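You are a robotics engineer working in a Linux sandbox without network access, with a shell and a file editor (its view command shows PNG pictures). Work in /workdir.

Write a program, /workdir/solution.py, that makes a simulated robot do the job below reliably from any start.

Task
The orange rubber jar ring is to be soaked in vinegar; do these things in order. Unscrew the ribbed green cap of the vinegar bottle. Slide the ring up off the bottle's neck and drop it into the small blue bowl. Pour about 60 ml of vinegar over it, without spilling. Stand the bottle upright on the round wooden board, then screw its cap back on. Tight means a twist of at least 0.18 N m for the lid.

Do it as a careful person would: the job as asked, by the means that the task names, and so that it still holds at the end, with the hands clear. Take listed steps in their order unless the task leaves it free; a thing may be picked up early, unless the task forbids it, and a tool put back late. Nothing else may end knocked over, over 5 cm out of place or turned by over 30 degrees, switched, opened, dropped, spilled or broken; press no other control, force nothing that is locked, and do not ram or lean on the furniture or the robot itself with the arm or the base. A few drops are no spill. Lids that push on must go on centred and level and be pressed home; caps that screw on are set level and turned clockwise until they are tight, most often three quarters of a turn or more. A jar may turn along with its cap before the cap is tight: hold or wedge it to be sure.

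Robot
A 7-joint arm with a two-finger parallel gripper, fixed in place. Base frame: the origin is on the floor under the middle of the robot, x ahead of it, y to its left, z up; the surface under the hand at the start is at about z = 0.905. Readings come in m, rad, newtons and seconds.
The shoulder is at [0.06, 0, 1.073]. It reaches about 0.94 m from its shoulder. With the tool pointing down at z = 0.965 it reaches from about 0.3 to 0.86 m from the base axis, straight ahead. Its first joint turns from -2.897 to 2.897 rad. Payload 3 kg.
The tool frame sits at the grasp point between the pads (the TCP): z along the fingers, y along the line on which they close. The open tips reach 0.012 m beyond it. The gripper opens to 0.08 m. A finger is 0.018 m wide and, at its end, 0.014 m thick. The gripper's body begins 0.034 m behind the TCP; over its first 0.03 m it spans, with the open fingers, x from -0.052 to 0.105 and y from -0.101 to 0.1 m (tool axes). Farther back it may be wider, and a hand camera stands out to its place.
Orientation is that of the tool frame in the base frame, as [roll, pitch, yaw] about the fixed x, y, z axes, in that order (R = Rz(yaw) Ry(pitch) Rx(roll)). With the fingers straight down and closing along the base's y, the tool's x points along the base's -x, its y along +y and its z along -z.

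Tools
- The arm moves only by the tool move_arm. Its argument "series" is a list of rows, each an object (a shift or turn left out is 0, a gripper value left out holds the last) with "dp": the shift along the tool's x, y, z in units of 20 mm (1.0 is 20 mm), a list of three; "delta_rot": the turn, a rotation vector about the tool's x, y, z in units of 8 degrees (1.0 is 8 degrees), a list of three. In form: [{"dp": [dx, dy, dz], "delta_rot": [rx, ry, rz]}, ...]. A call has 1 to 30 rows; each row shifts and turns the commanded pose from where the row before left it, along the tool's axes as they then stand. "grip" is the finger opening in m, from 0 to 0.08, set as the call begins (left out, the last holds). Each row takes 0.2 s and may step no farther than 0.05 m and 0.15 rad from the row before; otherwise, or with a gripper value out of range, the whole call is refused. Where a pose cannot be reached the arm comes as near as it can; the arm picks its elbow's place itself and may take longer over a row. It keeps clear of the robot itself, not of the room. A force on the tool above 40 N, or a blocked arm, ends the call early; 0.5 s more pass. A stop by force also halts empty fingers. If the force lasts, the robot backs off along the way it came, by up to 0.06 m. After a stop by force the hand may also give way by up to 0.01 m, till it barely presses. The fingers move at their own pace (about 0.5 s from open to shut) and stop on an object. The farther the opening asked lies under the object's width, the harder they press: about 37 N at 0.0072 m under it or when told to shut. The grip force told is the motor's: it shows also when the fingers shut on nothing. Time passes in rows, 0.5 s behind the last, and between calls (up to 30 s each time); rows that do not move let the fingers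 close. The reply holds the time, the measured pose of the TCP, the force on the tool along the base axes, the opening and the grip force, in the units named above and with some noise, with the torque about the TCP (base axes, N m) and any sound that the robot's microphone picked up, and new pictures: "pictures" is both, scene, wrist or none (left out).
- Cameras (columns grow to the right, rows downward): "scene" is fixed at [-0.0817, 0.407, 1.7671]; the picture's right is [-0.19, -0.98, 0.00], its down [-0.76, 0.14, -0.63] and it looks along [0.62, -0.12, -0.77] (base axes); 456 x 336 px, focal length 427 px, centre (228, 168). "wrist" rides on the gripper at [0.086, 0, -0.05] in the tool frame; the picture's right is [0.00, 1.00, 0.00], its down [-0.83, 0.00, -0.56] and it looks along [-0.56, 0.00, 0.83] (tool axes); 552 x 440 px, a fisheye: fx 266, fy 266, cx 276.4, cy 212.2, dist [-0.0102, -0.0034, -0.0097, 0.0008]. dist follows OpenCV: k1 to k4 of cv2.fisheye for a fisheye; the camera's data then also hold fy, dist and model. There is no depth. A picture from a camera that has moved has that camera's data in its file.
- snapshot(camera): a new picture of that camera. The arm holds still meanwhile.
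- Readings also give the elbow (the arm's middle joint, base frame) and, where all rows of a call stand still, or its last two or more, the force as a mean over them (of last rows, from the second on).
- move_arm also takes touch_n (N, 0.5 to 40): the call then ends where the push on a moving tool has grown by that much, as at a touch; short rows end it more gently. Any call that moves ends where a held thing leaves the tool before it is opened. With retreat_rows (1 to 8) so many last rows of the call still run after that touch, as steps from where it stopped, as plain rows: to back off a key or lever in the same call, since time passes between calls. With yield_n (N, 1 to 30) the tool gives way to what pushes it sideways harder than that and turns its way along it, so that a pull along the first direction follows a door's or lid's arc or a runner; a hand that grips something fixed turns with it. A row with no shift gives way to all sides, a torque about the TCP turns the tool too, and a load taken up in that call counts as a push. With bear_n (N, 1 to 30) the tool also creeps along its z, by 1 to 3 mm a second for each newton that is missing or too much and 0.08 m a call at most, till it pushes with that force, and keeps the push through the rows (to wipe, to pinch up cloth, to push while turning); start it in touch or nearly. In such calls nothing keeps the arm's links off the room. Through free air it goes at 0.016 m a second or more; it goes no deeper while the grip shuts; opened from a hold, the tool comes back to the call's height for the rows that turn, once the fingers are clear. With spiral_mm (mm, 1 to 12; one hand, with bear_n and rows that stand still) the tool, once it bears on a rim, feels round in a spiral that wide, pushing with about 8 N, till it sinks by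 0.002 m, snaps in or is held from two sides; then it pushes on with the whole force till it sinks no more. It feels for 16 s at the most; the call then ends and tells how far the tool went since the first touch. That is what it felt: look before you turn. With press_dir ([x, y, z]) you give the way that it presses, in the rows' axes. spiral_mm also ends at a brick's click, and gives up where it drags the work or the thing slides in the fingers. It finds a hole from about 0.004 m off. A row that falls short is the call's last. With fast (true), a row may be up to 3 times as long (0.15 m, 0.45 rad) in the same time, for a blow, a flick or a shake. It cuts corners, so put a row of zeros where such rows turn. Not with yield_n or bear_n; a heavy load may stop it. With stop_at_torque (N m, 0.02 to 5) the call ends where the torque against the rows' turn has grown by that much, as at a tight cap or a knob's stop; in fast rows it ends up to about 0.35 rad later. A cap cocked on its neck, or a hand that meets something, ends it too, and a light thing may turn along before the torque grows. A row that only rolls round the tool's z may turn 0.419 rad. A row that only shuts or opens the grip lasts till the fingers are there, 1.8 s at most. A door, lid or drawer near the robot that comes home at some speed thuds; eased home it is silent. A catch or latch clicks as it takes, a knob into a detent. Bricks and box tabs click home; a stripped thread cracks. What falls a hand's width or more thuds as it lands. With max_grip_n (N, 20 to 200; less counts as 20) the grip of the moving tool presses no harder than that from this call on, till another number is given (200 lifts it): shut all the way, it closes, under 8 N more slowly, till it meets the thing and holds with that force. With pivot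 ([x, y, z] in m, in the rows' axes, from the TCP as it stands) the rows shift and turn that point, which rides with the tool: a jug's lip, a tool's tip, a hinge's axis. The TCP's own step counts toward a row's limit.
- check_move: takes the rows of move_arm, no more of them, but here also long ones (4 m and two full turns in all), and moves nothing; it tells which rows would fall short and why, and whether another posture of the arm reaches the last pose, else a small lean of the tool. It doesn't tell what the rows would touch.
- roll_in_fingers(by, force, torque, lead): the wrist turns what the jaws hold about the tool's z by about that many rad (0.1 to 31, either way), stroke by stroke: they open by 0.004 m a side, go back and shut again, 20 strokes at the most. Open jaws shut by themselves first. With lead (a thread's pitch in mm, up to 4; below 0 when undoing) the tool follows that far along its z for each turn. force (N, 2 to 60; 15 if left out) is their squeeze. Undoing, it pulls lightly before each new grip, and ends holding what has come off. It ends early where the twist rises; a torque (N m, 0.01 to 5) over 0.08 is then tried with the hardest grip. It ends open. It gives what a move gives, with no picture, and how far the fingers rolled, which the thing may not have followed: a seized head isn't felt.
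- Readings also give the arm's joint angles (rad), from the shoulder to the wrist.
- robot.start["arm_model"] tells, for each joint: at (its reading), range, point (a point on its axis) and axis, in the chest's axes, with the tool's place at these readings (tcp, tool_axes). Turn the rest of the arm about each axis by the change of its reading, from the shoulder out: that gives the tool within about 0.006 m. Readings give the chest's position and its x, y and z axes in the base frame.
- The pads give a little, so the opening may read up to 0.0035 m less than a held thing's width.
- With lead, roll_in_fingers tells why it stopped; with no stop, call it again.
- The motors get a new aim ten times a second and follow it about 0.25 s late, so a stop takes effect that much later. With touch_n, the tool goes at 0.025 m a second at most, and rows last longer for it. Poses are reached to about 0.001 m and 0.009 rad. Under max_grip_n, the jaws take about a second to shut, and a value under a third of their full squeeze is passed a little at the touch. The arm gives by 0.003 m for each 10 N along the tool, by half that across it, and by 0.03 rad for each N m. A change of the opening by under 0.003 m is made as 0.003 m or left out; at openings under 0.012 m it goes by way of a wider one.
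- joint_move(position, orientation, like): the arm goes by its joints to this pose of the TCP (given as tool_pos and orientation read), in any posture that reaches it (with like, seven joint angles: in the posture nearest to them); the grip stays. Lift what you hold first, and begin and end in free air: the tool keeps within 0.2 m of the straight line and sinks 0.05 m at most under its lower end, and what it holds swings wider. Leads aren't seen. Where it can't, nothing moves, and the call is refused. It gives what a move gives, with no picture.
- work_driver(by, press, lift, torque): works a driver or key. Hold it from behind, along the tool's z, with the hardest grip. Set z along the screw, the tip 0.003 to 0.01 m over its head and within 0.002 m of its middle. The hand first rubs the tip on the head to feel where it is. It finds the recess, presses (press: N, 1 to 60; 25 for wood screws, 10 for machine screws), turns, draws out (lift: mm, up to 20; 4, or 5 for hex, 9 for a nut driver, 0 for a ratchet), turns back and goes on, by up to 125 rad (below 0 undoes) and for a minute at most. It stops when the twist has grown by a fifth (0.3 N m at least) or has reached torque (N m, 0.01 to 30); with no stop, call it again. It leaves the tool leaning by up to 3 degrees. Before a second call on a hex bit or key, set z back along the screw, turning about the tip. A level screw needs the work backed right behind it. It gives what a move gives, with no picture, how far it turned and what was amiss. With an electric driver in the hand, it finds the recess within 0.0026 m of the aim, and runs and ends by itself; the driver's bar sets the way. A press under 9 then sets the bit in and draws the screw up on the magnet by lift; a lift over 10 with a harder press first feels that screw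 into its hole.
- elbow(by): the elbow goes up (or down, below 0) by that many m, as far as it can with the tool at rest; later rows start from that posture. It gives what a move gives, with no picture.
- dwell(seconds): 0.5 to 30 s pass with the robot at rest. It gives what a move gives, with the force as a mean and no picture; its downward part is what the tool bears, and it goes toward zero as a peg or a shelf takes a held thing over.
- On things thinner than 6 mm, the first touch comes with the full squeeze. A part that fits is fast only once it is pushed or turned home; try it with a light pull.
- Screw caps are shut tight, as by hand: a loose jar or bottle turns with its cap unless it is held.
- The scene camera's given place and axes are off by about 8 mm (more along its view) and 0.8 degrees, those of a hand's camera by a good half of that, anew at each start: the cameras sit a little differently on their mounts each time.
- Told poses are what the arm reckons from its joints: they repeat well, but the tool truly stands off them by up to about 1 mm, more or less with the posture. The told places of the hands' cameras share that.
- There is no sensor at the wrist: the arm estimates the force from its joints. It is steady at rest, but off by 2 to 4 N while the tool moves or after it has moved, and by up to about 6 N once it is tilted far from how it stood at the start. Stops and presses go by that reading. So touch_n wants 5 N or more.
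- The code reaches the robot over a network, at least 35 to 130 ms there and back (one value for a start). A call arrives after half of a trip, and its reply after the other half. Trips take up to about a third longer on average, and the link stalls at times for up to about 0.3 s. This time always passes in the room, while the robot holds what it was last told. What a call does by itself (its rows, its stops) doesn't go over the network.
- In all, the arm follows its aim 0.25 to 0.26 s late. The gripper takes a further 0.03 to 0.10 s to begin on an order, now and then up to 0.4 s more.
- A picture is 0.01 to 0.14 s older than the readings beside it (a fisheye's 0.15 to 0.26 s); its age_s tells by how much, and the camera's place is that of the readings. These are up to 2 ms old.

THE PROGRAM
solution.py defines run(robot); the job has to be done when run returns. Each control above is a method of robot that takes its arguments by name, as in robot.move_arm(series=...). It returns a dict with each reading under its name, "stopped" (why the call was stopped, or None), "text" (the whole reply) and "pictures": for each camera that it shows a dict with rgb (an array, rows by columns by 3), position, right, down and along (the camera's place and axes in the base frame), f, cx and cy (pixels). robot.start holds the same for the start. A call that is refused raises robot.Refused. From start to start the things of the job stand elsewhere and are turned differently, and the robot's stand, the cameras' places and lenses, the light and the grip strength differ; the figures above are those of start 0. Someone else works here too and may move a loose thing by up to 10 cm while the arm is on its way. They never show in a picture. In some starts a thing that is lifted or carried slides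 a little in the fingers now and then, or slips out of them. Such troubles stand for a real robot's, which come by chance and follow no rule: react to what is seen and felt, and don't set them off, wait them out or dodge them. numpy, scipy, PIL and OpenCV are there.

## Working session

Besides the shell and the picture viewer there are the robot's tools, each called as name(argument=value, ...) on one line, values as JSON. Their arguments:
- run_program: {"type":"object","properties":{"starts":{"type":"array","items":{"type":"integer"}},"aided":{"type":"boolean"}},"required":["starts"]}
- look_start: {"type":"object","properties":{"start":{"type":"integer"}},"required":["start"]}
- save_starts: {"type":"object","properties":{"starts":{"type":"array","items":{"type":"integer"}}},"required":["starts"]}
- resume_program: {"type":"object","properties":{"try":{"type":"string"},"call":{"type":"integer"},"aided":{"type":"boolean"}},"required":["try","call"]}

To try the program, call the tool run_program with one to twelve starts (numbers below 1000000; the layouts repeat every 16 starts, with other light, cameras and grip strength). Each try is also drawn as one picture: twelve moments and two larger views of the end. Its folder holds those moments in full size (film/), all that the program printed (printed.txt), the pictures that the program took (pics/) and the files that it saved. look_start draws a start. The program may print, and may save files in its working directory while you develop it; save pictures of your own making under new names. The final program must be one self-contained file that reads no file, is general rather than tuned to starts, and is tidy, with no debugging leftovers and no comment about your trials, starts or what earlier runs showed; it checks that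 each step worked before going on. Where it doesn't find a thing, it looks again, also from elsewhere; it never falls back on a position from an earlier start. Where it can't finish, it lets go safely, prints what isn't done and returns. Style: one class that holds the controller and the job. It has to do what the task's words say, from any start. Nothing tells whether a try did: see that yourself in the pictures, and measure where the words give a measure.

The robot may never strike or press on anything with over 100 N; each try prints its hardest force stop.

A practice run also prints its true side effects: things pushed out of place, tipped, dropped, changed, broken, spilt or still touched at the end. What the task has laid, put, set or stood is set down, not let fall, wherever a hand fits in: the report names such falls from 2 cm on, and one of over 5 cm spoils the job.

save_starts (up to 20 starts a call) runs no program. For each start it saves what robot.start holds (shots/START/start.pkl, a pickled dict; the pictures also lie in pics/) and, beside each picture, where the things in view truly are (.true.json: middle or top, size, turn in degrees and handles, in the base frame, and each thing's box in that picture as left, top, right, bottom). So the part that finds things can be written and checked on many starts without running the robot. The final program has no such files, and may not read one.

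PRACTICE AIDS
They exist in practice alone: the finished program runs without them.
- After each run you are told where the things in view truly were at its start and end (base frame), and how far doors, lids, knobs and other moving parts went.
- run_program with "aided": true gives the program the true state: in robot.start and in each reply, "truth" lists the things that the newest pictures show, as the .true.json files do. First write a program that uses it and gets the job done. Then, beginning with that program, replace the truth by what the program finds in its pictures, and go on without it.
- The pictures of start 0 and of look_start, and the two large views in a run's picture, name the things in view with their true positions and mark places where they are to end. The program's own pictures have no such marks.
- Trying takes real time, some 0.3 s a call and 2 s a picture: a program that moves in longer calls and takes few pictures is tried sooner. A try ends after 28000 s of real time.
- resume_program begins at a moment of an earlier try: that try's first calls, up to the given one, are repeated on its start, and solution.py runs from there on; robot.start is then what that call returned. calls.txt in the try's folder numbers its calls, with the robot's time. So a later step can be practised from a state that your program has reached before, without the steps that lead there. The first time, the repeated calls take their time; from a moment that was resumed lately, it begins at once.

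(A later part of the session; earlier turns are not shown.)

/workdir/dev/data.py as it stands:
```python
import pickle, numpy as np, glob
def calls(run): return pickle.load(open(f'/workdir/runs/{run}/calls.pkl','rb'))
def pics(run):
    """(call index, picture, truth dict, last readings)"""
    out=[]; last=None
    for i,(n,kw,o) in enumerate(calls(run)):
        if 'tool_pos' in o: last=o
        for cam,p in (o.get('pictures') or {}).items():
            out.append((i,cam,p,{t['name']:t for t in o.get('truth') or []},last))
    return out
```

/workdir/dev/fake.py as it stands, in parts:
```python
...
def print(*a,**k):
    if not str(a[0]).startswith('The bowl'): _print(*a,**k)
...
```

```bash
cd /workdir/dev; cat > t_bump.py <<'E'
"""Calls in which a thing that is not held moved."""
from data import *
import sys,os
for pre in sys.argv[1:]:
  for d in sorted(glob.glob(f'/workdir/runs/{pre}*')):
    run=os.path.basename(d); C=calls(run); last={}; steps={}
    import re
    for l in open(d+'/printed.txt'):
        m=re.match(r'\[(\d+)\] [\d.]+s >> (\w+)',l)
        if m: steps[int(m[1])]=m[2]
    for i,(n,kw,o) in enumerate(C):
        for t in o.get('truth') or []:
            c=np.array(t['centre']); nm=t['name']
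            if nm in last and nm!='rubber jar seal':
                c0,i0,t0=last[nm]; held=any(C[k][2].get('grasp_force',0)>10 and C[k][2]['grip_width']>0.02 for k in range(i0,i+1))
                if not held and (np.linalg.norm(c-c0)>0.003 or abs(t['tilt']-t0)>2) and not (nm=='lid' and c[2]>1.1):
                    print(run,i0,i,steps[max(k for k in steps if k<i)],n,nm,c0,'->',c,'tilt',t['tilt'],'F',o.get('ft_force'))
            last[nm]=(c,i,t['tilt'])
E
python3 t_bump.py 030 031 033 037
```

```text
030_start58 29 29 take_cap move_arm garden magazine [0.468 1.    0.912] -> [0.481 1.004 0.907] tilt 0 F [-1.6, 4.1, 2.9]
030_start58 29 30 take_cap move_arm garden magazine [0.481 1.004 0.907] -> [0.468 1.    0.912] tilt 0 F [-1.6, 4.0, 3.0]
030_start58 30 30 take_cap move_arm garden magazine [0.468 1.    0.912] -> [0.481 1.004 0.907] tilt 0 F [-1.6, 4.0, 3.0]
030_start58 44 44 take_cap move_arm garden magazine [0.468 1.    0.912] -> [0.481 1.004 0.907] tilt 0 F [-1.2, 0.5, 0.9]
030_start58 44 45 take_cap move_arm garden magazine [0.481 1.004 0.907] -> [0.468 1.    0.912] tilt 0 F [-2.3, 1.4, 1.1]
030_start58 45 45 take_cap move_arm garden magazine [0.468 1.    0.912] -> [0.481 1.004 0.907] tilt 0 F [-2.3, 1.4, 1.1]
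030_start58 45 46 take_cap move_arm garden magazine [0.481 1.004 0.907] -> [0.468 1.    0.912] tilt 0 F [-2.2, 1.3, 1.0]
030_start58 46 46 take_cap move_arm garden magazine [0.468 1.    0.912] -> [0.481 1.004 0.907] tilt 0 F [-2.2, 1.3, 1.0]
030_start58 46 47 take_cap move_arm garden magazine [0.481 1.004 0.907] -> [0.468 1.    0.912] tilt 0 F [-1.5, 2.2, 1.2]
030_start58 47 47 take_cap move_arm garden magazine [0.468 1.    0.912] -> [0.481 1.004 0.907] tilt 0 F [-1.5, 2.2, 1.2]
030_start58 47 48 take_cap move_arm garden magazine [0.481 1.004 0.907] -> [0.468 1.    0.912] tilt 0 F [-1.4, 2.1, 1.2]
030_start58 48 48 take_cap move_arm garden magazine [0.468 1.    0.912] -> [0.481 1.004 0.907] tilt 0 F [-1.4, 2.1, 1.2]
030_start58 48 49 take_cap move_arm garden magazine [0.481 1.004 0.907] -> [0.468 1.    0.912] tilt 0 F [-1.3, 3.7, 2.2]
030_start58 49 49 take_cap move_arm garden magazine [0.468 1.    0.912] -> [0.481 1.004 0.907] tilt 0 F [-1.3, 3.7, 2.2]
030_start58 49 50 take_cap move_arm garden magazine [0.481 1.004 0.907] -> [0.468 1.    0.912] tilt 0 F [-1.1, 3.3, 1.3]
030_start58 50 50 take_cap move_arm garden magazine [0.468 1.    0.912] -> [0.481 1.004 0.907] tilt 0 F [-1.1, 3.3, 1.3]
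030_start58 50 51 take_cap move_arm garden magazine [0.481 1.004 0.907] -> [0.468 1.    0.912] tilt 0 F [-2.3, 4.4, 1.3]
030_start58 51 51 take_cap move_arm garden magazine [0.468 1.    0.912] -> [0.481 1.004 0.907] tilt 0 F [-2.3, 4.4, 1.3]
030_start58 51 52 take_cap move_arm garden magazine [0.481 1.004 0.907] -> [0.468 1.    0.912] tilt 0 F [-2.1, 4.2, 1.6]
030_start58 52 52 take_cap move_arm garden magazine [0.468 1.    0.912] -> [0.481 1.004 0.907] tilt 0 F [-2.1, 4.2, 1.6]
030_start58 72 72 take_cap move_arm garden magazine [0.468 1.    0.912] -> [0.481 1.004 0.907] tilt 0 F [-1.6, -0.4, 0.8]
030_start58 72 73 take_cap move_arm garden magazine [0.481 1.004 0.907] -> [0.468 1.    0.912] tilt 0 F [-1.7, -0.4, 0.9]
030_start58 73 73 take_cap move_arm garden magazine [0.468 1.    0.912] -> [0.481 1.004 0.907] tilt 0 F [-1.7, -0.4, 0.9]
030_start58 73 74 take_cap move_arm garden magazine [0.481 1.004 0.907] -> [0.468 1.    0.912] tilt 0 F [-1.7, -0.2, 1.0]
030_start58 74 74 take_cap move_arm garden magazine [0.468 1.    0.912] -> [0.481 1.004 0.907] tilt 0 F [-1.7, -0.2, 1.0]
030_start58 74 75 take_cap move_arm garden magazine [0.481 1.004 0.907] -> [0.468 1.    0.912] tilt 0 F [-2.7, 1.9, 1.2]
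030_start58 75 75 take_cap move_arm garden magazine [0.468 1.    0.912] -> [0.481 1.004 0.907] tilt 0 F [-2.7, 1.9, 1.2]
030_start58 75 76 take_cap move_arm garden magazine [0.481 1.004 0.907] -> [0.468 1.    0.912] tilt 0 F [-2.8, 2.1, 2.0]
030_start58 76 76 take_cap move_arm garden magazine [0.468 1.    0.912] -> [0.481 1.004 0.907] tilt 0 F [-2.8, 2.1, 2.0]
030_start58 76 77 take_cap move_arm garden magazine [0.481 1.004 0.907] -> [0.468 1.    0.912] tilt 0 F [-1.9, 4.1, -0.6]
030_start58 77 77 take_cap move_arm garden magazine [0.468 1.    0.912] -> [0.481 1.004 0.907] tilt 0 F [-1.9, 4.1, -0.6]
030_start58 77 78 take_cap move_arm garden magazine [0.481 1.004 0.907] -> [0.468 1.    0.912] tilt 0 F [-2.0, 4.0, -0.4]
030_start58 78 78 take_cap move_arm garden magazine [0.468 1.    0.912] -> [0.481 1.004 0.907] tilt 0 F [-2.0, 4.0, -0.4]
030_start58 78 79 take_cap move_arm garden magazine [0.481 1.004 0.907] -> [0.468 1.    0.912] tilt 0 F [-2.1, 4.2, 0.5]
030_start58 79 79 take_cap move_arm garden magazine [0.468 1.    0.912] -> [0.481 1.004 0.907] tilt 0 F [-2.1, 4.2, 0.5]
030_start58 89 89 take_cap move_arm garden magazine [0.468 1.    0.912] -> [0.481 1.004 0.907] tilt 0 F [-1.7, 1.0, 2.9]
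030_start58 89 90 take_cap move_arm garden magazine [0.481 1.004 0.907] -> [0.468 1.    0.912] tilt 0 F [-1.3, 1.5, 2.9]
030_start58 90 90 take_cap move_arm garden magazine [0.468 1.    0.912] -> [0.481 1.004 0.907] tilt 0 F [-1.3, 1.5, 2.9]
030_start58 90 91 take_cap move_arm garden magazine [0.481 1.004 0.907] -> [0.468 1.    0.912] tilt 0 F [-1.3, 1.3, 3.0]
030_start58 91 91 take_cap move_arm garden magazine [0.468 1.    0.912] -> [0.481 1.004 0.907] tilt 0 F [-1.3, 1.3, 3.0]
030_start58 91 92 take_cap move_arm garden magazine [0.481 1.004 0.907] -> [0.468 1.    0.912] tilt 0 F [-3.4, 2.0, 1.9]
030_start58 92 92 take_cap move_arm garden magazine [0.468 1.    0.912] -> [0.481 1.004 0.907] tilt 0 F [-3.4, 2.0, 1.9]
030_start58 92 93 take_cap move_arm garden magazine [0.481 1.004 0.907] -> [0.468 1.    0.912] tilt 0 F [-3.4, 2.0, 1.9]
030_start58 93 93 take_cap move_arm garden magazine [0.468 1.    0.912] -> [0.481 1.004 0.907] tilt 0 F [-3.4, 2.0, 1.9]
030_start58 93 94 take_cap move_arm garden magazine [0.481 1.004 0.907] -> [0.468 1.    0.912] tilt 0 F [-1.2, 3.1, 0.5]
030_start58 94 94 take_cap move_arm garden magazine [0.468 1.    0.912] -> [0.481 1.004 0.907] tilt 0 F [-1.2, 3.1, 0.5]
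030_start58 94 95 take_cap move_arm garden magazine [0.481 1.004 0.907] -> [0.468 1.    0.912] tilt 0 F [-0.7, 3.9, 0.6]
030_start58 95 95 take_cap move_arm garden magazine [0.468 1.    0.912] -> [0.481 1.004 0.907] tilt 0 F [-0.7, 3.9, 0.6]
030_start58 95 96 take_cap move_arm garden magazine [0.481 1.004 0.907] -> [0.468 1.    0.912] tilt 0 F [-0.7, 3.8, 0.6]
030_start58 96 96 take_cap move_arm garden magazine [0.468 1.    0.912] -> [0.481 1.004 0.907] tilt 0 F [-0.7, 3.8, 0.6]
030_start58 96 97 take_cap move_arm garden magazine [0.481 1.004 0.907] -> [0.468 1.    0.912] tilt 0 F [-0.7, 3.3, 1.5]
030_start58 97 97 take_cap move_arm garden magazine [0.468 1.    0.912] -> [0.481 1.004 0.907] tilt 0 F [-0.7, 3.3, 1.5]
030_start58 107 107 take_cap move_arm garden magazine [0.468 1.    0.912] -> [0.481 1.004 0.907] tilt 0 F [-2.0, 1.3, 1.0]
030_start58 107 108 take_cap move_arm garden magazine [0.481 1.004 0.907] -> [0.468 1.    0.912] tilt 0 F [-2.1, 0.3, 2.0]
030_start58 108 108 take_cap move_arm garden magazine [0.468 1.    0.912] -> [0.481 1.004 0.907] tilt 0 F [-2.1, 0.3, 2.0]
030_start58 108 109 take_cap move_arm garden magazine [0.481 1.004 0.907] -> [0.468 1.    0.912] tilt 0 F [-2.1, 0.3, 2.1]
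030_start58 109 109 take_cap move_arm garden magazine [0.468 1.    0.912] -> [0.481 1.004 0.907] tilt 0 F [-2.1, 0.3, 2.1]
030_start58 109 110 take_cap move_arm garden magazine [0.481 1.004 0.907] -> [0.468 1.    0.912] tilt 0 F [-0.4, 0.3, 0.7]
030_start58 110 110 take_cap move_arm garden magazine [0.468 1.    0.912] -> [0.481 1.004 0.907] tilt 0 F [-0.4, 0.3, 0.7]
030_start58 110 111 take_cap move_arm garden magazine [0.481 1.004 0.907] -> [0.468 1.    0.912] tilt 0 F [0.0, 0.4, 1.2]
030_start58 111 111 take_cap move_arm garden magazine [0.468 1.    0.912] -> [0.481 1.004 0.907] tilt 0 F [0.0, 0.4, 1.2]
030_start58 111 112 take_cap move_arm garden magazine [0.481 1.004 0.907] -> [0.468 1.    0.912] tilt 0 F [-1.5, 4.7, 2.7]
030_start58 112 112 take_cap move_arm garden magazine [0.468 1.    0.912] -> [0.481 1.004 0.907] tilt 0 F [-1.5, 4.7, 2.7]
030_start58 112 113 take_cap move_arm garden magazine [0.481 1.004 0.907] -> [0.468 1.    0.912] tilt 0 F [-1.4, 4.7, 2.5]
030_start58 113 113 take_cap move_arm garden magazine [0.468 1.    0.912] -> [0.481 1.004 0.907] tilt 0 F [-1.4, 4.7, 2.5]
030_start58 113 114 take_cap move_arm garden magazine [0.481 1.004 0.907] -> [0.468 1.    0.912] tilt 0 F [-1.4, 4.6, 2.5]
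030_start58 114 114 take_cap move_arm garden magazine [0.468 1.    0.912] -> [0.481 1.004 0.907] tilt 0 F [-1.4, 4.6, 2.5]
030_start58 114 115 take_cap move_arm garden magazine [0.481 1.004 0.907] -> [0.468 1.    0.912] tilt 0 F [-1.7, 4.2, 2.8]
030_start58 115 115 take_cap move_arm garden magazine [0.468 1.    0.912] -> [0.481 1.004 0.907] tilt 0 F [-1.7, 4.2, 2.8]
030_start58 147 147 fetch_ring move_arm garden magazine [0.468 1.    0.912] -> [0.481 1.004 0.907] tilt 0 F [-0.5, 3.0, 1.1]
030_start58 147 148 fetch_ring move_arm garden magazine [0.481 1.004 0.907] -> [0.468 1.    0.912] tilt 0 F [-0.6, 3.1, 1.1]
030_start58 148 148 fetch_ring move_arm garden magazine [0.468 1.    0.912] -> [0.481 1.004 0.907] tilt 0 F [-0.6, 3.1, 1.1]
030_start58 148 149 fetch_ring move_arm garden magazine [0.481 1.004 0.907] -> [0.468 1.    0.912] tilt 0 F [-0.3, 3.7, 1.1]
030_start58 149 149 fetch_ring move_arm garden magazine [0.468 1.    0.912] -> [0.481 1.004 0.907] tilt 0 F [-0.3, 3.7, 1.1]
030_start58 149 150 fetch_ring move_arm garden magazine [0.481 1.004 0.907] -> [0.468 1.    0.912] tilt 0 F [-1.9, 3.3, 0.4]
030_start58 150 150 fetch_ring move_arm garden magazine [0.468 1.    0.912] -> [0.481 1.004 0.907] tilt 0 F [-1.9, 3.3, 0.4]
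030_start58 150 151 fetch_ring move_arm garden magazine [0.481 1.004 0.907] -> [0.468 1.    0.912] tilt 0 F [-1.9, 3.2, 0.3]
030_start58 151 151 fetch_ring move_arm garden magazine [0.468 1.    0.912] -> [0.481 1.004 0.907] tilt 0 F [-1.9, 3.2, 0.3]
030_start58 151 152 fetch_ring move_arm garden magazine [0.481 1.004 0.907] -> [0.468 1.    0.912] tilt 0 F [-1.4, 3.3, 0.3]
030_start58 152 152 fetch_ring move_arm garden magazine [0.468 1.    0.912] -> [0.481 1.004 0.907] tilt 0 F [-1.4, 3.3, 0.3]
030_start58 152 153 recover dwell garden magazine [0.481 1.004 0.907] -> [0.468 1.    0.912] tilt 0 F [-1.5, 2.6, 0.3]
030_start58 153 153 recover dwell garden magazine [0.468 1.    0.912] -> [0.481 1.004 0.907] tilt 0 F [-1.5, 2.6, 0.3]
030_start58 153 154 recover move_arm garden magazine [0.481 1.004 0.907] -> [0.468 1.    0.912] tilt 0 F [-1.5, 2.6, 0.4]
030_start58 154 154 recover move_arm garden magazine [0.468 1.    0.912] -> [0.481 1.004 0.907] tilt 0 F [-1.5, 2.6, 0.4]
030_start58 154 155 recover move_arm garden magazine [0.481 1.004 0.907] -> [0.468 1.    0.912] tilt 0 F [-1.5, 2.6, 0.3]
030_start58 155 155 recover move_arm garden magazine [0.468 1.    0.912] -> [0.481 1.004 0.907] tilt 0 F [-1.5, 2.6, 0.3]
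030_start58 155 156 recover move_arm garden magazine [0.481 1.004 0.907] -> [0.468 1.    0.912] tilt 0 F [-1.6, 2.6, 0.3]
030_start58 156 156 recover move_arm garden magazine [0.468 1.    0.912] -> [0.481 1.004 0.907] tilt 0 F [-1.6, 2.6, 0.3]
030_start58 156 157 recover move_arm garden magazine [0.481 1.004 0.907] -> [0.468 1.    0.912] tilt 0 F [-1.9, 4.4, 1.6]
030_start58 157 157 recover move_arm garden magazine [0.468 1.    0.912] -> [0.481 1.004 0.907] tilt 0 F [-1.9, 4.4, 1.6]
030_start58 157 158 recover move_arm garden magazine [0.481 1.004 0.907] -> [0.468 1.    0.912] tilt 0 F [-0.9, 3.2, 0.1]
030_start58 168 168 fetch_ring move_arm garden magazine [0.468 1.    0.912] -> [0.481 1.004 0.907] tilt 0 F [-2.3, 2.2, 2.1]
030_start58 168 169 fetch_ring move_arm garden magazine [0.481 1.004 0.907] -> [0.468 1.    0.912] tilt 0 F [-2.3, 2.2, 2.1]
030_start58 169 169 fetch_ring move_arm garden magazine [0.468 1.    0.912] -> [0.481 1.004 0.907] tilt 0 F [-2.3, 2.2, 2.1]
030_start58 169 170 fetch_ring move_arm garden magazine [0.481 1.004 0.907] -> [0.468 1.    0.912] tilt 0 F [-2.8, 3.3, 2.2]
030_start58 170 170 fetch_ring move_arm garden magazine [0.468 1.    0.912] -> [0.481 1.004 0.907] tilt 0 F [-2.8, 3.3, 2.2]
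030_start58 170 171 fetch_ring move_arm garden magazine [0.481 1.004 0.907] -> [0.468 1.    0.912] tilt 0 F [-2.6, 3.4, 1.8]
030_start58 171 171 fetch_ring move_arm garden magazine [0.468 1.    0.912] -> [0.481 1.004 0.907] tilt 0 F [-2.6, 3.4, 1.8]
030_start58 171 172 fetch_ring move_arm garden magazine [0.481 1.004 0.907] -> [0.468 1.    0.912] tilt 0 F [-3.1, 3.6, 2.0]
030_start58 172 172 fetch_ring move_arm garden magazine [0.468 1.    0.912] -> [0.481 1.004 0.907] tilt 0 F [-3.1, 3.6, 2.0]
030_start58 172 173 recover dwell garden magazine [0.481 1.004 0.907] -> [0.468 1.    0.912] tilt 0 F [-3.3, 3.7, 2.0]
030_start58 173 173 recover dwell garden magazine [0.468 1.    0.912] -> [0.481 1.004 0.907] tilt 0 F [-3.3, 3.7, 2.0]
030_start58 173 174 recover move_arm garden magazine [0.481 1.004 0.907] -> [0.468 1.    0.912] tilt 0 F [-3.3, 3.6, 2.0]
030_start58 174 174 recover move_arm garden magazine [0.468 1.    0.912] -> [0.481 1.004 0.907] tilt 0 F [-3.3, 3.6, 2.0]
030_start58 174 175 recover move_arm garden magazine [0.481 1.004 0.907] -> [0.468 1.    0.912] tilt 0 F [-2.7, 3.8, 1.8]
030_start58 175 175 recover move_arm garden magazine [0.468 1.    0.912] -> [0.481 1.004 0.907] tilt 0 F [-2.7, 3.8, 1.8]
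030_start58 175 176 recover move_arm garden magazine [0.481 1.004 0.907] -> [0.468 1.    0.912] tilt 0 F [-3.2, 4.0, 1.2]
030_start58 176 176 recover move_arm garden magazine [0.468 1.    0.912] -> [0.481 1.004 0.907] tilt 0 F [-3.2, 4.0, 1.2]
030_start58 176 177 recover move_arm garden magazine [0.481 1.004 0.907] -> [0.468 1.    0.912] tilt 0 F [-1.9, 3.6, 0.4]
030_start58 177 177 recover move_arm garden magazine [0.468 1.    0.912] -> [0.481 1.004 0.907] tilt 0 F [-1.9, 3.6, 0.4]
030_start58 177 178 recover move_arm garden magazine [0.481 1.004 0.907] -> [0.468 1.    0.912] tilt 0 F [-1.1, 2.6, 1.8]
030_start58 178 178 recover move_arm garden magazine [0.468 1.    0.912] -> [0.481 1.004 0.907] tilt 0 F [-1.1, 2.6, 1.8]
030_start58 178 185 fetch_ring move_arm garden magazine [0.481 1.004 0.907] -> [0.468 1.    0.912] tilt 0 F [-3.5, 3.5, 0.6]
030_start58 188 188 fetch_ring move_arm garden magazine [0.468 1.    0.912] -> [0.481 1.004 0.907] tilt 0 F [-2.2, 3.5, 0.6]
030_start58 188 189 fetch_ring move_arm garden magazine [0.481 1.004 0.907] -> [0.468 1.    0.912] tilt 0 F [-2.1, 3.4, 0.7]
030_start58 189 189 fetch_ring move_arm garden magazine [0.468 1.    0.912] -> [0.481 1.004 0.907] tilt 0 F [-2.1, 3.4, 0.7]
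030_start58 189 190 fetch_ring move_arm garden magazine [0.481 1.004 0.907] -> [0.468 1.    0.912] tilt 0 F [-2.5, 3.8, 0.7]
030_start58 190 190 fetch_ring move_arm garden magazine [0.468 1.    0.912] -> [0.481 1.004 0.907] tilt 0 F [-2.5, 3.8, 0.7]
030_start58 190 191 fetch_ring move_arm garden magazine [0.481 1.004 0.907] -> [0.468 1.    0.912] tilt 0 F [-1.6, 2.2, 2.0]
030_start58 191 191 fetch_ring move_arm garden magazine [0.468 1.    0.912] -> [0.481 1.004 0.907] tilt 0 F [-1.6, 2.2, 2.0]
030_start58 191 192 fetch_ring move_arm garden magazine [0.481 1.004 0.907] -> [0.468 1.    0.912] tilt 0 F [-1.8, 2.4, 1.9]
030_start58 192 192 fetch_ring move_arm garden magazine [0.468 1.    0.912] -> [0.481 1.004 0.907] tilt 0 F [-1.8, 2.4, 1.9]
< truncated lines 123-289 >
...68 1.    0.912] tilt 0 F [0.1, 2.6, 3.0]
031_start58 31 31 take_cap move_arm garden magazine [0.468 1.    0.912] -> [0.481 1.004 0.907] tilt 0 F [0.1, 2.6, 3.0]
031_start58 45 45 take_cap move_arm garden magazine [0.468 1.    0.912] -> [0.481 1.004 0.907] tilt 0 F [-1.6, 0.5, 1.5]
031_start58 45 46 take_cap move_arm garden magazine [0.481 1.004 0.907] -> [0.468 1.    0.912] tilt 0 F [-1.6, 0.4, 1.4]
031_start58 46 46 take_cap move_arm garden magazine [0.468 1.    0.912] -> [0.481 1.004 0.907] tilt 0 F [-1.6, 0.4, 1.4]
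031_start58 46 47 take_cap move_arm garden magazine [0.481 1.004 0.907] -> [0.468 1.    0.912] tilt 0 F [-1.7, 0.6, 1.5]
031_start58 47 47 take_cap move_arm garden magazine [0.468 1.    0.912] -> [0.481 1.004 0.907] tilt 0 F [-1.7, 0.6, 1.5]
031_start58 47 48 take_cap move_arm garden magazine [0.481 1.004 0.907] -> [0.468 1.    0.912] tilt 0 F [-0.6, 2.7, 1.5]
031_start58 48 48 take_cap move_arm garden magazine [0.468 1.    0.912] -> [0.481 1.004 0.907] tilt 0 F [-0.6, 2.7, 1.5]
031_start58 48 49 take_cap move_arm garden magazine [0.481 1.004 0.907] -> [0.468 1.    0.912] tilt 0 F [-0.9, 2.5, 1.5]
031_start58 49 49 take_cap move_arm garden magazine [0.468 1.    0.912] -> [0.481 1.004 0.907] tilt 0 F [-0.9, 2.5, 1.5]
031_start58 49 50 take_cap move_arm garden magazine [0.481 1.004 0.907] -> [0.468 1.    0.912] tilt 0 F [-1.6, 3.1, 1.6]
031_start58 50 50 take_cap move_arm garden magazine [0.468 1.    0.912] -> [0.481 1.004 0.907] tilt 0 F [-1.6, 3.1, 1.6]
031_start58 50 51 take_cap move_arm garden magazine [0.481 1.004 0.907] -> [0.468 1.    0.912] tilt 0 F [-1.4, 3.3, 1.4]
031_start58 51 51 take_cap move_arm garden magazine [0.468 1.    0.912] -> [0.481 1.004 0.907] tilt 0 F [-1.4, 3.3, 1.4]
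031_start58 51 52 take_cap move_arm garden magazine [0.481 1.004 0.907] -> [0.468 1.    0.912] tilt 0 F [-0.6, 3.3, 1.2]
031_start58 52 52 take_cap move_arm garden magazine [0.468 1.    0.912] -> [0.481 1.004 0.907] tilt 0 F [-0.6, 3.3, 1.2]
031_start58 52 53 take_cap move_arm garden magazine [0.481 1.004 0.907] -> [0.468 1.    0.912] tilt 0 F [-1.3, 3.3, 1.1]
031_start58 53 53 take_cap move_arm garden magazine [0.468 1.    0.912] -> [0.481 1.004 0.907] tilt 0 F [-1.3, 3.3, 1.1]
031_start58 70 70 take_cap move_arm garden magazine [0.468 1.    0.912] -> [0.481 1.004 0.907] tilt 0 F [-1.2, 0.6, 2.8]
031_start58 70 71 take_cap move_arm garden magazine [0.481 1.004 0.907] -> [0.468 1.    0.912] tilt 0 F [-0.8, 0.1, 3.0]
031_start58 71 71 take_cap move_arm garden magazine [0.468 1.    0.912] -> [0.481 1.004 0.907] tilt 0 F [-0.8, 0.1, 3.0]
031_start58 71 72 take_cap move_arm garden magazine [0.481 1.004 0.907] -> [0.468 1.    0.912] tilt 0 F [-0.9, 0.7, 2.8]
031_start58 72 72 take_cap move_arm garden magazine [0.468 1.    0.912] -> [0.481 1.004 0.907] tilt 0 F [-0.9, 0.7, 2.8]
031_start58 72 73 take_cap move_arm garden magazine [0.481 1.004 0.907] -> [0.468 1.    0.912] tilt 0 F [-2.4, 1.0, 1.1]
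031_start58 73 73 take_cap move_arm garden magazine [0.468 1.    0.912] -> [0.481 1.004 0.907] tilt 0 F [-2.4, 1.0, 1.1]
031_start58 73 74 take_cap move_arm garden magazine [0.481 1.004 0.907] -> [0.468 1.    0.912] tilt 0 F [-2.6, 1.6, 2.2]
031_start58 74 74 take_cap move_arm garden magazine [0.468 1.    0.912] -> [0.481 1.004 0.907] tilt 0 F [-2.6, 1.6, 2.2]
031_start58 74 75 take_cap move_arm garden magazine [0.481 1.004 0.907] -> [0.468 1.    0.912] tilt 0 F [-0.7, 5.3, -0.1]
031_start58 75 75 take_cap move_arm garden magazine [0.468 1.    0.912] -> [0.481 1.004 0.907] tilt 0 F [-0.7, 5.3, -0.1]
031_start58 75 76 take_cap move_arm garden magazine [0.481 1.004 0.907] -> [0.468 1.    0.912] tilt 0 F [-1.8, 5.5, 0.9]
031_start58 76 76 take_cap move_arm garden magazine [0.468 1.    0.912] -> [0.481 1.004 0.907] tilt 0 F [-1.8, 5.5, 0.9]
031_start58 76 77 take_cap move_arm garden magazine [0.481 1.004 0.907] -> [0.468 1.    0.912] tilt 0 F [-1.7, 5.2, 1.1]
031_start58 77 77 take_cap move_arm garden magazine [0.468 1.    0.912] -> [0.481 1.004 0.907] tilt 0 F [-1.7, 5.2, 1.1]
031_start58 77 78 take_cap move_arm garden magazine [0.481 1.004 0.907] -> [0.468 1.    0.912] tilt 0 F [-1.5, 4.4, 1.0]
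031_start58 78 78 take_cap move_arm garden magazine [0.468 1.    0.912] -> [0.481 1.004 0.907] tilt 0 F [-1.5, 4.4, 1.0]
031_start58 88 88 take_cap move_arm garden magazine [0.468 1.    0.912] -> [0.481 1.004 0.907] tilt 0 F [-2.9, 1.7, 1.6]
031_start58 88 89 take_cap move_arm garden magazine [0.481 1.004 0.907] -> [0.468 1.    0.912] tilt 0 F [-2.0, 1.4, 1.8]
031_start58 89 89 take_cap move_arm garden magazine [0.468 1.    0.912] -> [0.481 1.004 0.907] tilt 0 F [-2.0, 1.4, 1.8]
031_start58 89 90 take_cap move_arm garden magazine [0.481 1.004 0.907] -> [0.468 1.    0.912] tilt 0 F [-2.0, 1.4, 1.8]
031_start58 90 90 take_cap move_arm garden magazine [0.468 1.    0.912] -> [0.481 1.004 0.907] tilt 0 F [-2.0, 1.4, 1.8]
031_start58 90 91 take_cap move_arm garden magazine [0.481 1.004 0.907] -> [0.468 1.    0.912] tilt 0 F [-0.3, 1.8, 2.2]
031_start58 91 91 take_cap move_arm garden magazine [0.468 1.    0.912] -> [0.481 1.004 0.907] tilt 0 F [-0.3, 1.8, 2.2]
031_start58 91 92 take_cap move_arm garden magazine [0.481 1.004 0.907] -> [0.468 1.    0.912] tilt 0 F [0.3, 1.6, 2.1]
031_start58 92 92 take_cap move_arm garden magazine [0.468 1.    0.912] -> [0.481 1.004 0.907] tilt 0 F [0.3, 1.6, 2.1]
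031_start58 92 93 take_cap move_arm garden magazine [0.481 1.004 0.907] -> [0.468 1.    0.912] tilt 0 F [-2.9, 3.0, 2.6]
031_start58 93 93 take_cap move_arm garden magazine [0.468 1.    0.912] -> [0.481 1.004 0.907] tilt 0 F [-2.9, 3.0, 2.6]
031_start58 93 94 take_cap move_arm garden magazine [0.481 1.004 0.907] -> [0.468 1.    0.912] tilt 0 F [-3.0, 2.6, 2.2]
031_start58 94 94 take_cap move_arm garden magazine [0.468 1.    0.912] -> [0.481 1.004 0.907] tilt 0 F [-3.0, 2.6, 2.2]
031_start58 94 95 take_cap move_arm garden magazine [0.481 1.004 0.907] -> [0.468 1.    0.912] tilt 0 F [-2.9, 2.6, 2.1]
031_start58 95 95 take_cap move_arm garden magazine [0.468 1.    0.912] -> [0.481 1.004 0.907] tilt 0 F [-2.9, 2.6, 2.1]
031_start58 104 104 take_cap move_arm garden magazine [0.468 1.    0.912] -> [0.481 1.004 0.907] tilt 0 F [-2.2, 0.3, 1.3]
031_start58 104 105 take_cap move_arm garden magazine [0.481 1.004 0.907] -> [0.468 1.    0.912] tilt 0 F [-2.1, 0.3, 1.8]
031_start58 105 105 take_cap move_arm garden magazine [0.468 1.    0.912] -> [0.481 1.004 0.907] tilt 0 F [-2.1, 0.3, 1.8]
031_start58 105 106 take_cap move_arm garden magazine [0.481 1.004 0.907] -> [0.468 1.    0.912] tilt 0 F [-2.2, 0.3, 2.0]
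031_start58 106 106 take_cap move_arm garden magazine [0.468 1.    0.912] -> [0.481 1.004 0.907] tilt 0 F [-2.2, 0.3, 2.0]
031_start58 106 107 take_cap move_arm garden magazine [0.481 1.004 0.907] -> [0.468 1.    0.912] tilt 0 F [-0.5, 2.7, 2.6]
031_start58 107 107 take_cap move_arm garden magazine [0.468 1.    0.912] -> [0.481 1.004 0.907] tilt 0 F [-0.5, 2.7, 2.6]
031_start58 107 108 take_cap move_arm garden magazine [0.481 1.004 0.907] -> [0.468 1.    0.912] tilt 0 F [-0.6, 2.8, 2.0]
031_start58 108 108 take_cap move_arm garden magazine [0.468 1.    0.912] -> [0.481 1.004 0.907] tilt 0 F [-0.6, 2.8, 2.0]
031_start58 108 109 take_cap move_arm garden magazine [0.481 1.004 0.907] -> [0.468 1.    0.912] tilt 0 F [-1.4, 2.9, 1.0]
031_start58 109 109 take_cap move_arm garden magazine [0.468 1.    0.912] -> [0.481 1.004 0.907] tilt 0 F [-1.4, 2.9, 1.0]
031_start58 109 110 take_cap move_arm garden magazine [0.481 1.004 0.907] -> [0.468 1.    0.912] tilt 0 F [-2.4, 2.2, 0.5]
031_start58 110 110 take_cap move_arm garden magazine [0.468 1.    0.912] -> [0.481 1.004 0.907] tilt 0 F [-2.4, 2.2, 0.5]
031_start58 110 111 take_cap move_arm garden magazine [0.481 1.004 0.907] -> [0.468 1.    0.912] tilt 0 F [-1.4, 2.8, 0.7]
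031_start58 111 111 take_cap move_arm garden magazine [0.468 1.    0.912] -> [0.481 1.004 0.907] tilt 0 F [-1.4, 2.8, 0.7]
031_start58 111 112 take_cap move_arm garden magazine [0.481 1.004 0.907] -> [0.468 1.    0.912] tilt 0 F [-1.1, 3.8, 1.3]
031_start58 112 112 take_cap move_arm garden magazine [0.468 1.    0.912] -> [0.481 1.004 0.907] tilt 0 F [-1.1, 3.8, 1.3]
031_start58 144 144 fetch_ring move_arm garden magazine [0.468 1.    0.912] -> [0.481 1.004 0.907] tilt 0 F [-1.5, 4.5, 1.9]
031_start58 144 145 fetch_ring move_arm garden magazine [0.481 1.004 0.907] -> [0.468 1.    0.912] tilt 0 F [-1.6, 4.6, 1.8]
031_start58 145 145 fetch_ring move_arm garden magazine [0.468 1.    0.912] -> [0.481 1.004 0.907] tilt 0 F [-1.6, 4.6, 1.8]
031_start58 145 146 fetch_ring move_arm garden magazine [0.481 1.004 0.907] -> [0.468 1.    0.912] tilt 0 F [-1.9, 4.5, 1.7]
031_start58 146 146 fetch_ring move_arm garden magazine [0.468 1.    0.912] -> [0.481 1.004 0.907] tilt 0 F [-1.9, 4.5, 1.7]
031_start58 146 147 fetch_ring move_arm garden magazine [0.481 1.004 0.907] -> [0.468 1.    0.912] tilt 0 F [-2.2, 4.2, 2.7]
031_start58 147 147 fetch_ring move_arm garden magazine [0.468 1.    0.912] -> [0.481 1.004 0.907] tilt 0 F [-2.2, 4.2, 2.7]
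031_start58 147 148 fetch_ring move_arm garden magazine [0.481 1.004 0.907] -> [0.468 1.    0.912] tilt 0 F [-2.3, 4.3, 2.6]
031_start58 148 148 fetch_ring move_arm garden magazine [0.468 1.    0.912] -> [0.481 1.004 0.907] tilt 0 F [-2.3, 4.3, 2.6]
031_start58 148 168 take_bottle move_arm garden magazine [0.481 1.004 0.907] -> [0.468 1.    0.912] tilt 0 F [-1.3, -0.7, 0.9]
031_start58 168 168 take_bottle move_arm garden magazine [0.468 1.    0.912] -> [0.481 1.004 0.907] tilt 0 F [-1.3, -0.7, 0.9]
031_start58 168 169 take_bottle move_arm garden magazine [0.481 1.004 0.907] -> [0.468 1.    0.912] tilt 0 F [-1.4, -0.8, 0.7]
031_start58 169 169 take_bottle move_arm garden magazine [0.468 1.    0.912] -> [0.481 1.004 0.907] tilt 0 F [-1.4, -0.8, 0.7]
031_start58 169 170 take_bottle move_arm garden magazine [0.481 1.004 0.907] -> [0.468 1.    0.912] tilt 0 F [-1.4, -0.8, 0.8]
031_start58 170 170 take_bottle move_arm garden magazine [0.468 1.    0.912] -> [0.481 1.004 0.907] tilt 0 F [-1.4, -0.8, 0.8]
031_start58 170 171 take_bottle move_arm garden magazine [0.481 1.004 0.907] -> [0.468 1.    0.912] tilt 0 F [-0.7, -0.9, 0.5]
031_start58 171 171 take_bottle move_arm garden magazine [0.468 1.    0.912] -> [0.481 1.004 0.907] tilt 0 F [-0.7, -0.9, 0.5]
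031_start58 171 172 take_bottle move_arm garden magazine [0.481 1.004 0.907] -> [0.468 1.    0.912] tilt 0 F [-1.6, -0.4, 1.0]
031_start58 172 172 take_bottle move_arm garden magazine [0.468 1.    0.912] -> [0.481 1.004 0.907] tilt 0 F [-1.6, -0.4, 1.0]
033_start100 112 113 fetch_ring move_arm condiment bottle [0.537 0.457 1.022] -> [0.531 0.439 1.021] tilt 0 F [0.6, 1.9, -2.4]
033_start101 20 20 take_cap joint_move garden magazine [0.938 0.376 0.912] -> [0.95  0.37  0.907] tilt 0 F [-1.0, -0.6, -0.5]
033_start101 20 21 take_cap move_arm garden magazine [0.95  0.37  0.907] -> [0.938 0.376 0.912] tilt 0 F [-1.0, -0.6, -0.5]
033_start101 21 21 take_cap move_arm garden magazine [0.938 0.376 0.912] -> [0.95  0.37  0.907] tilt 0 F [-1.0, -0.6, -0.5]
033_start101 21 22 take_cap move_arm garden magazine [0.95  0.37  0.907] -> [0.938 0.376 0.912] tilt 0 F [-1.1, 0.2, -0.9]
033_start101 22 22 take_cap move_arm garden magazine [0.938 0.376 0.912] -> [0.95  0.37  0.907] tilt 0 F [-1.1, 0.2, -0.9]
033_start101 22 23 take_cap move_arm garden magazine [0.95  0.37  0.907] -> [0.938 0.376 0.912] tilt 0 F [-1.0, 0.2, -0.8]
033_start101 23 23 take_cap move_arm garden magazine [0.938 0.376 0.912] -> [0.95  0.37  0.907] tilt 0 F [-1.0, 0.2, -0.8]
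033_start101 23 24 take_cap move_arm garden magazine [0.95  0.37  0.907] -> [0.938 0.376 0.912] tilt 0 F [-1.9, -0.6, -1.4]
033_start101 24 24 take_cap move_arm garden magazine [0.938 0.376 0.912] -> [0.95  0.37  0.907] tilt 0 F [-1.9, -0.6, -1.4]
033_start101 24 25 take_cap move_arm garden magazine [0.95  0.37  0.907] -> [0.938 0.376 0.912] tilt 0 F [-1.9, -0.8, -1.2]
033_start101 25 25 take_cap move_arm garden magazine [0.938 0.376 0.912] -> [0.95  0.37  0.907] tilt 0 F [-1.9, -0.8, -1.2]
033_start101 25 26 take_cap move_arm garden magazine [0.95  0.37  0.907] -> [0.938 0.376 0.912] tilt 0 F [-1.7, -1.6, -1.4]
033_start101 26 26 take_cap move_arm garden magazine [0.938 0.376 0.912] -> [0.95  0.37  0.907] tilt 0 F [-1.7, -1.6, -1.4]
033_start101 26 27 take_cap move_arm garden magazine [0.95  0.37  0.907] -> [0.938 0.376 0.912] tilt 0 F [-1.7, -1.5, -1.5]
033_start101 27 27 take_cap move_arm garden magazine [0.938 0.376 0.912] -> [0.95  0.37  0.907] tilt 0 F [-1.7, -1.5, -1.5]
033_start101 27 28 take_cap move_arm garden magazine [0.95  0.37  0.907] -> [0.938 0.376 0.912] tilt 0 F [1.1, -1.9, -0.7]
033_start101 28 28 take_cap move_arm garden magazine [0.938 0.376 0.912] -> [0.95  0.37  0.907] tilt 0 F [1.1, -1.9, -0.7]
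033_start101 49 49 take_cap move_arm garden magazine [0.938 0.376 0.912] -> [0.95  0.37  0.907] tilt 0 F [-0.7, -0.6, -0.6]
033_start101 49 50 take_cap move_arm garden magazine [0.95  0.37  0.907] -> [0.938 0.376 0.912] tilt 0 F [-0.7, -0.3, -0.9]
033_start101 50 50 take_cap move_arm garden magazine [0.938 0.376 0.912] -> [0.95  0.37  0.907] tilt 0 F [-0.7, -0.3, -0.9]
033_start101 50 51 take_cap move_arm garden magazine [0.95  0.37  0.907] -> [0.938 0.376 0.912] tilt 0 F [-0.6, -0.3, -0.9]
033_start101 51 51 take_cap move_arm garden magazine [0.938 0.376 0.912] -> [0.95  0.37  0.907] tilt 0 F [-0.6, -0.3, -0.9]
033_start101 51 52 take_cap move_arm garden magazine [0.95  0.37  0.907] -> [0.938 0.376 0.912] tilt 0 F [0.2, -0.7, -0.5]
033_start101 52 52 take_cap move_arm garden magazine [0.938 0.376 0.912] -> [0.95  0.37  0.907] tilt 0 F [0.2, -0.7, -0.5]
033_start101 52 53 take_cap move_arm garden magazine [0.95  0.37  0.907] -> [0.938 0.376 0.912] tilt 0 F [0.1, -0.9, -0.7]
033_start101 53 53 take_cap move_arm garden magazine [0.938 0.376 0.912] -> [0.95  0.37  0.907] tilt 0 F [0.1, -0.9, -0.7]
033_start101 53 54 take_cap move_arm garden magazine [0.95  0.37  0.907] -> [0.938 0.376 0.912] tilt 0 F [-1.5, -0.3, 0.5]
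033_start101 54 54 take_cap move_arm garden magazine [0.938 0.376 0.912] -> [0.95  0.37  0.907] tilt 0 F [-1.5, -0.3, 0.5]
033_start101 54 55 take_cap move_arm garden magazine [0.95  0.37  0.907] -> [0.938 0.376 0.912] tilt 0 F [-1.4, -0.4, 0.5]
033_start101 55 55 take_cap move_arm garden magazine [0.938 0.376 0.912] -> [0.95  0.37  0.907] tilt 0 F [-1.4, -0.4, 0.5]
033_start101 55 56 take_cap move_arm garden magazine [0.95  0.37  0.907] -> [0.938 0.376 0.912] tilt 0 F [-1.4, -0.4, 0.6]
033_start101 56 56 take_cap move_arm garden magazine [0.938 0.376 0.912] -> [0.95  0.37  0.907] tilt 0 F [-1.4, -0.4, 0.6]
033_start101 56 57 take_cap move_arm garden magazine [0.95  0.37  0.907] -> [0.938 0.376 0.912] tilt 0 F [-1.4, -0.5, 0.6]
033_start101 57 57 take_cap move_arm garden magazine [0.938 0.376 0.912] -> [0.95  0.37  0.907] tilt 0 F [-1.4, -0.5, 0.6]Traceback (most recent call last):
  File "/workdir/dev/t_bump.py", line 18, in <module>
    last[nm]=(c,i,t['tilt'])
                  ~^^^^^^^^
KeyError: 'tilt'
```

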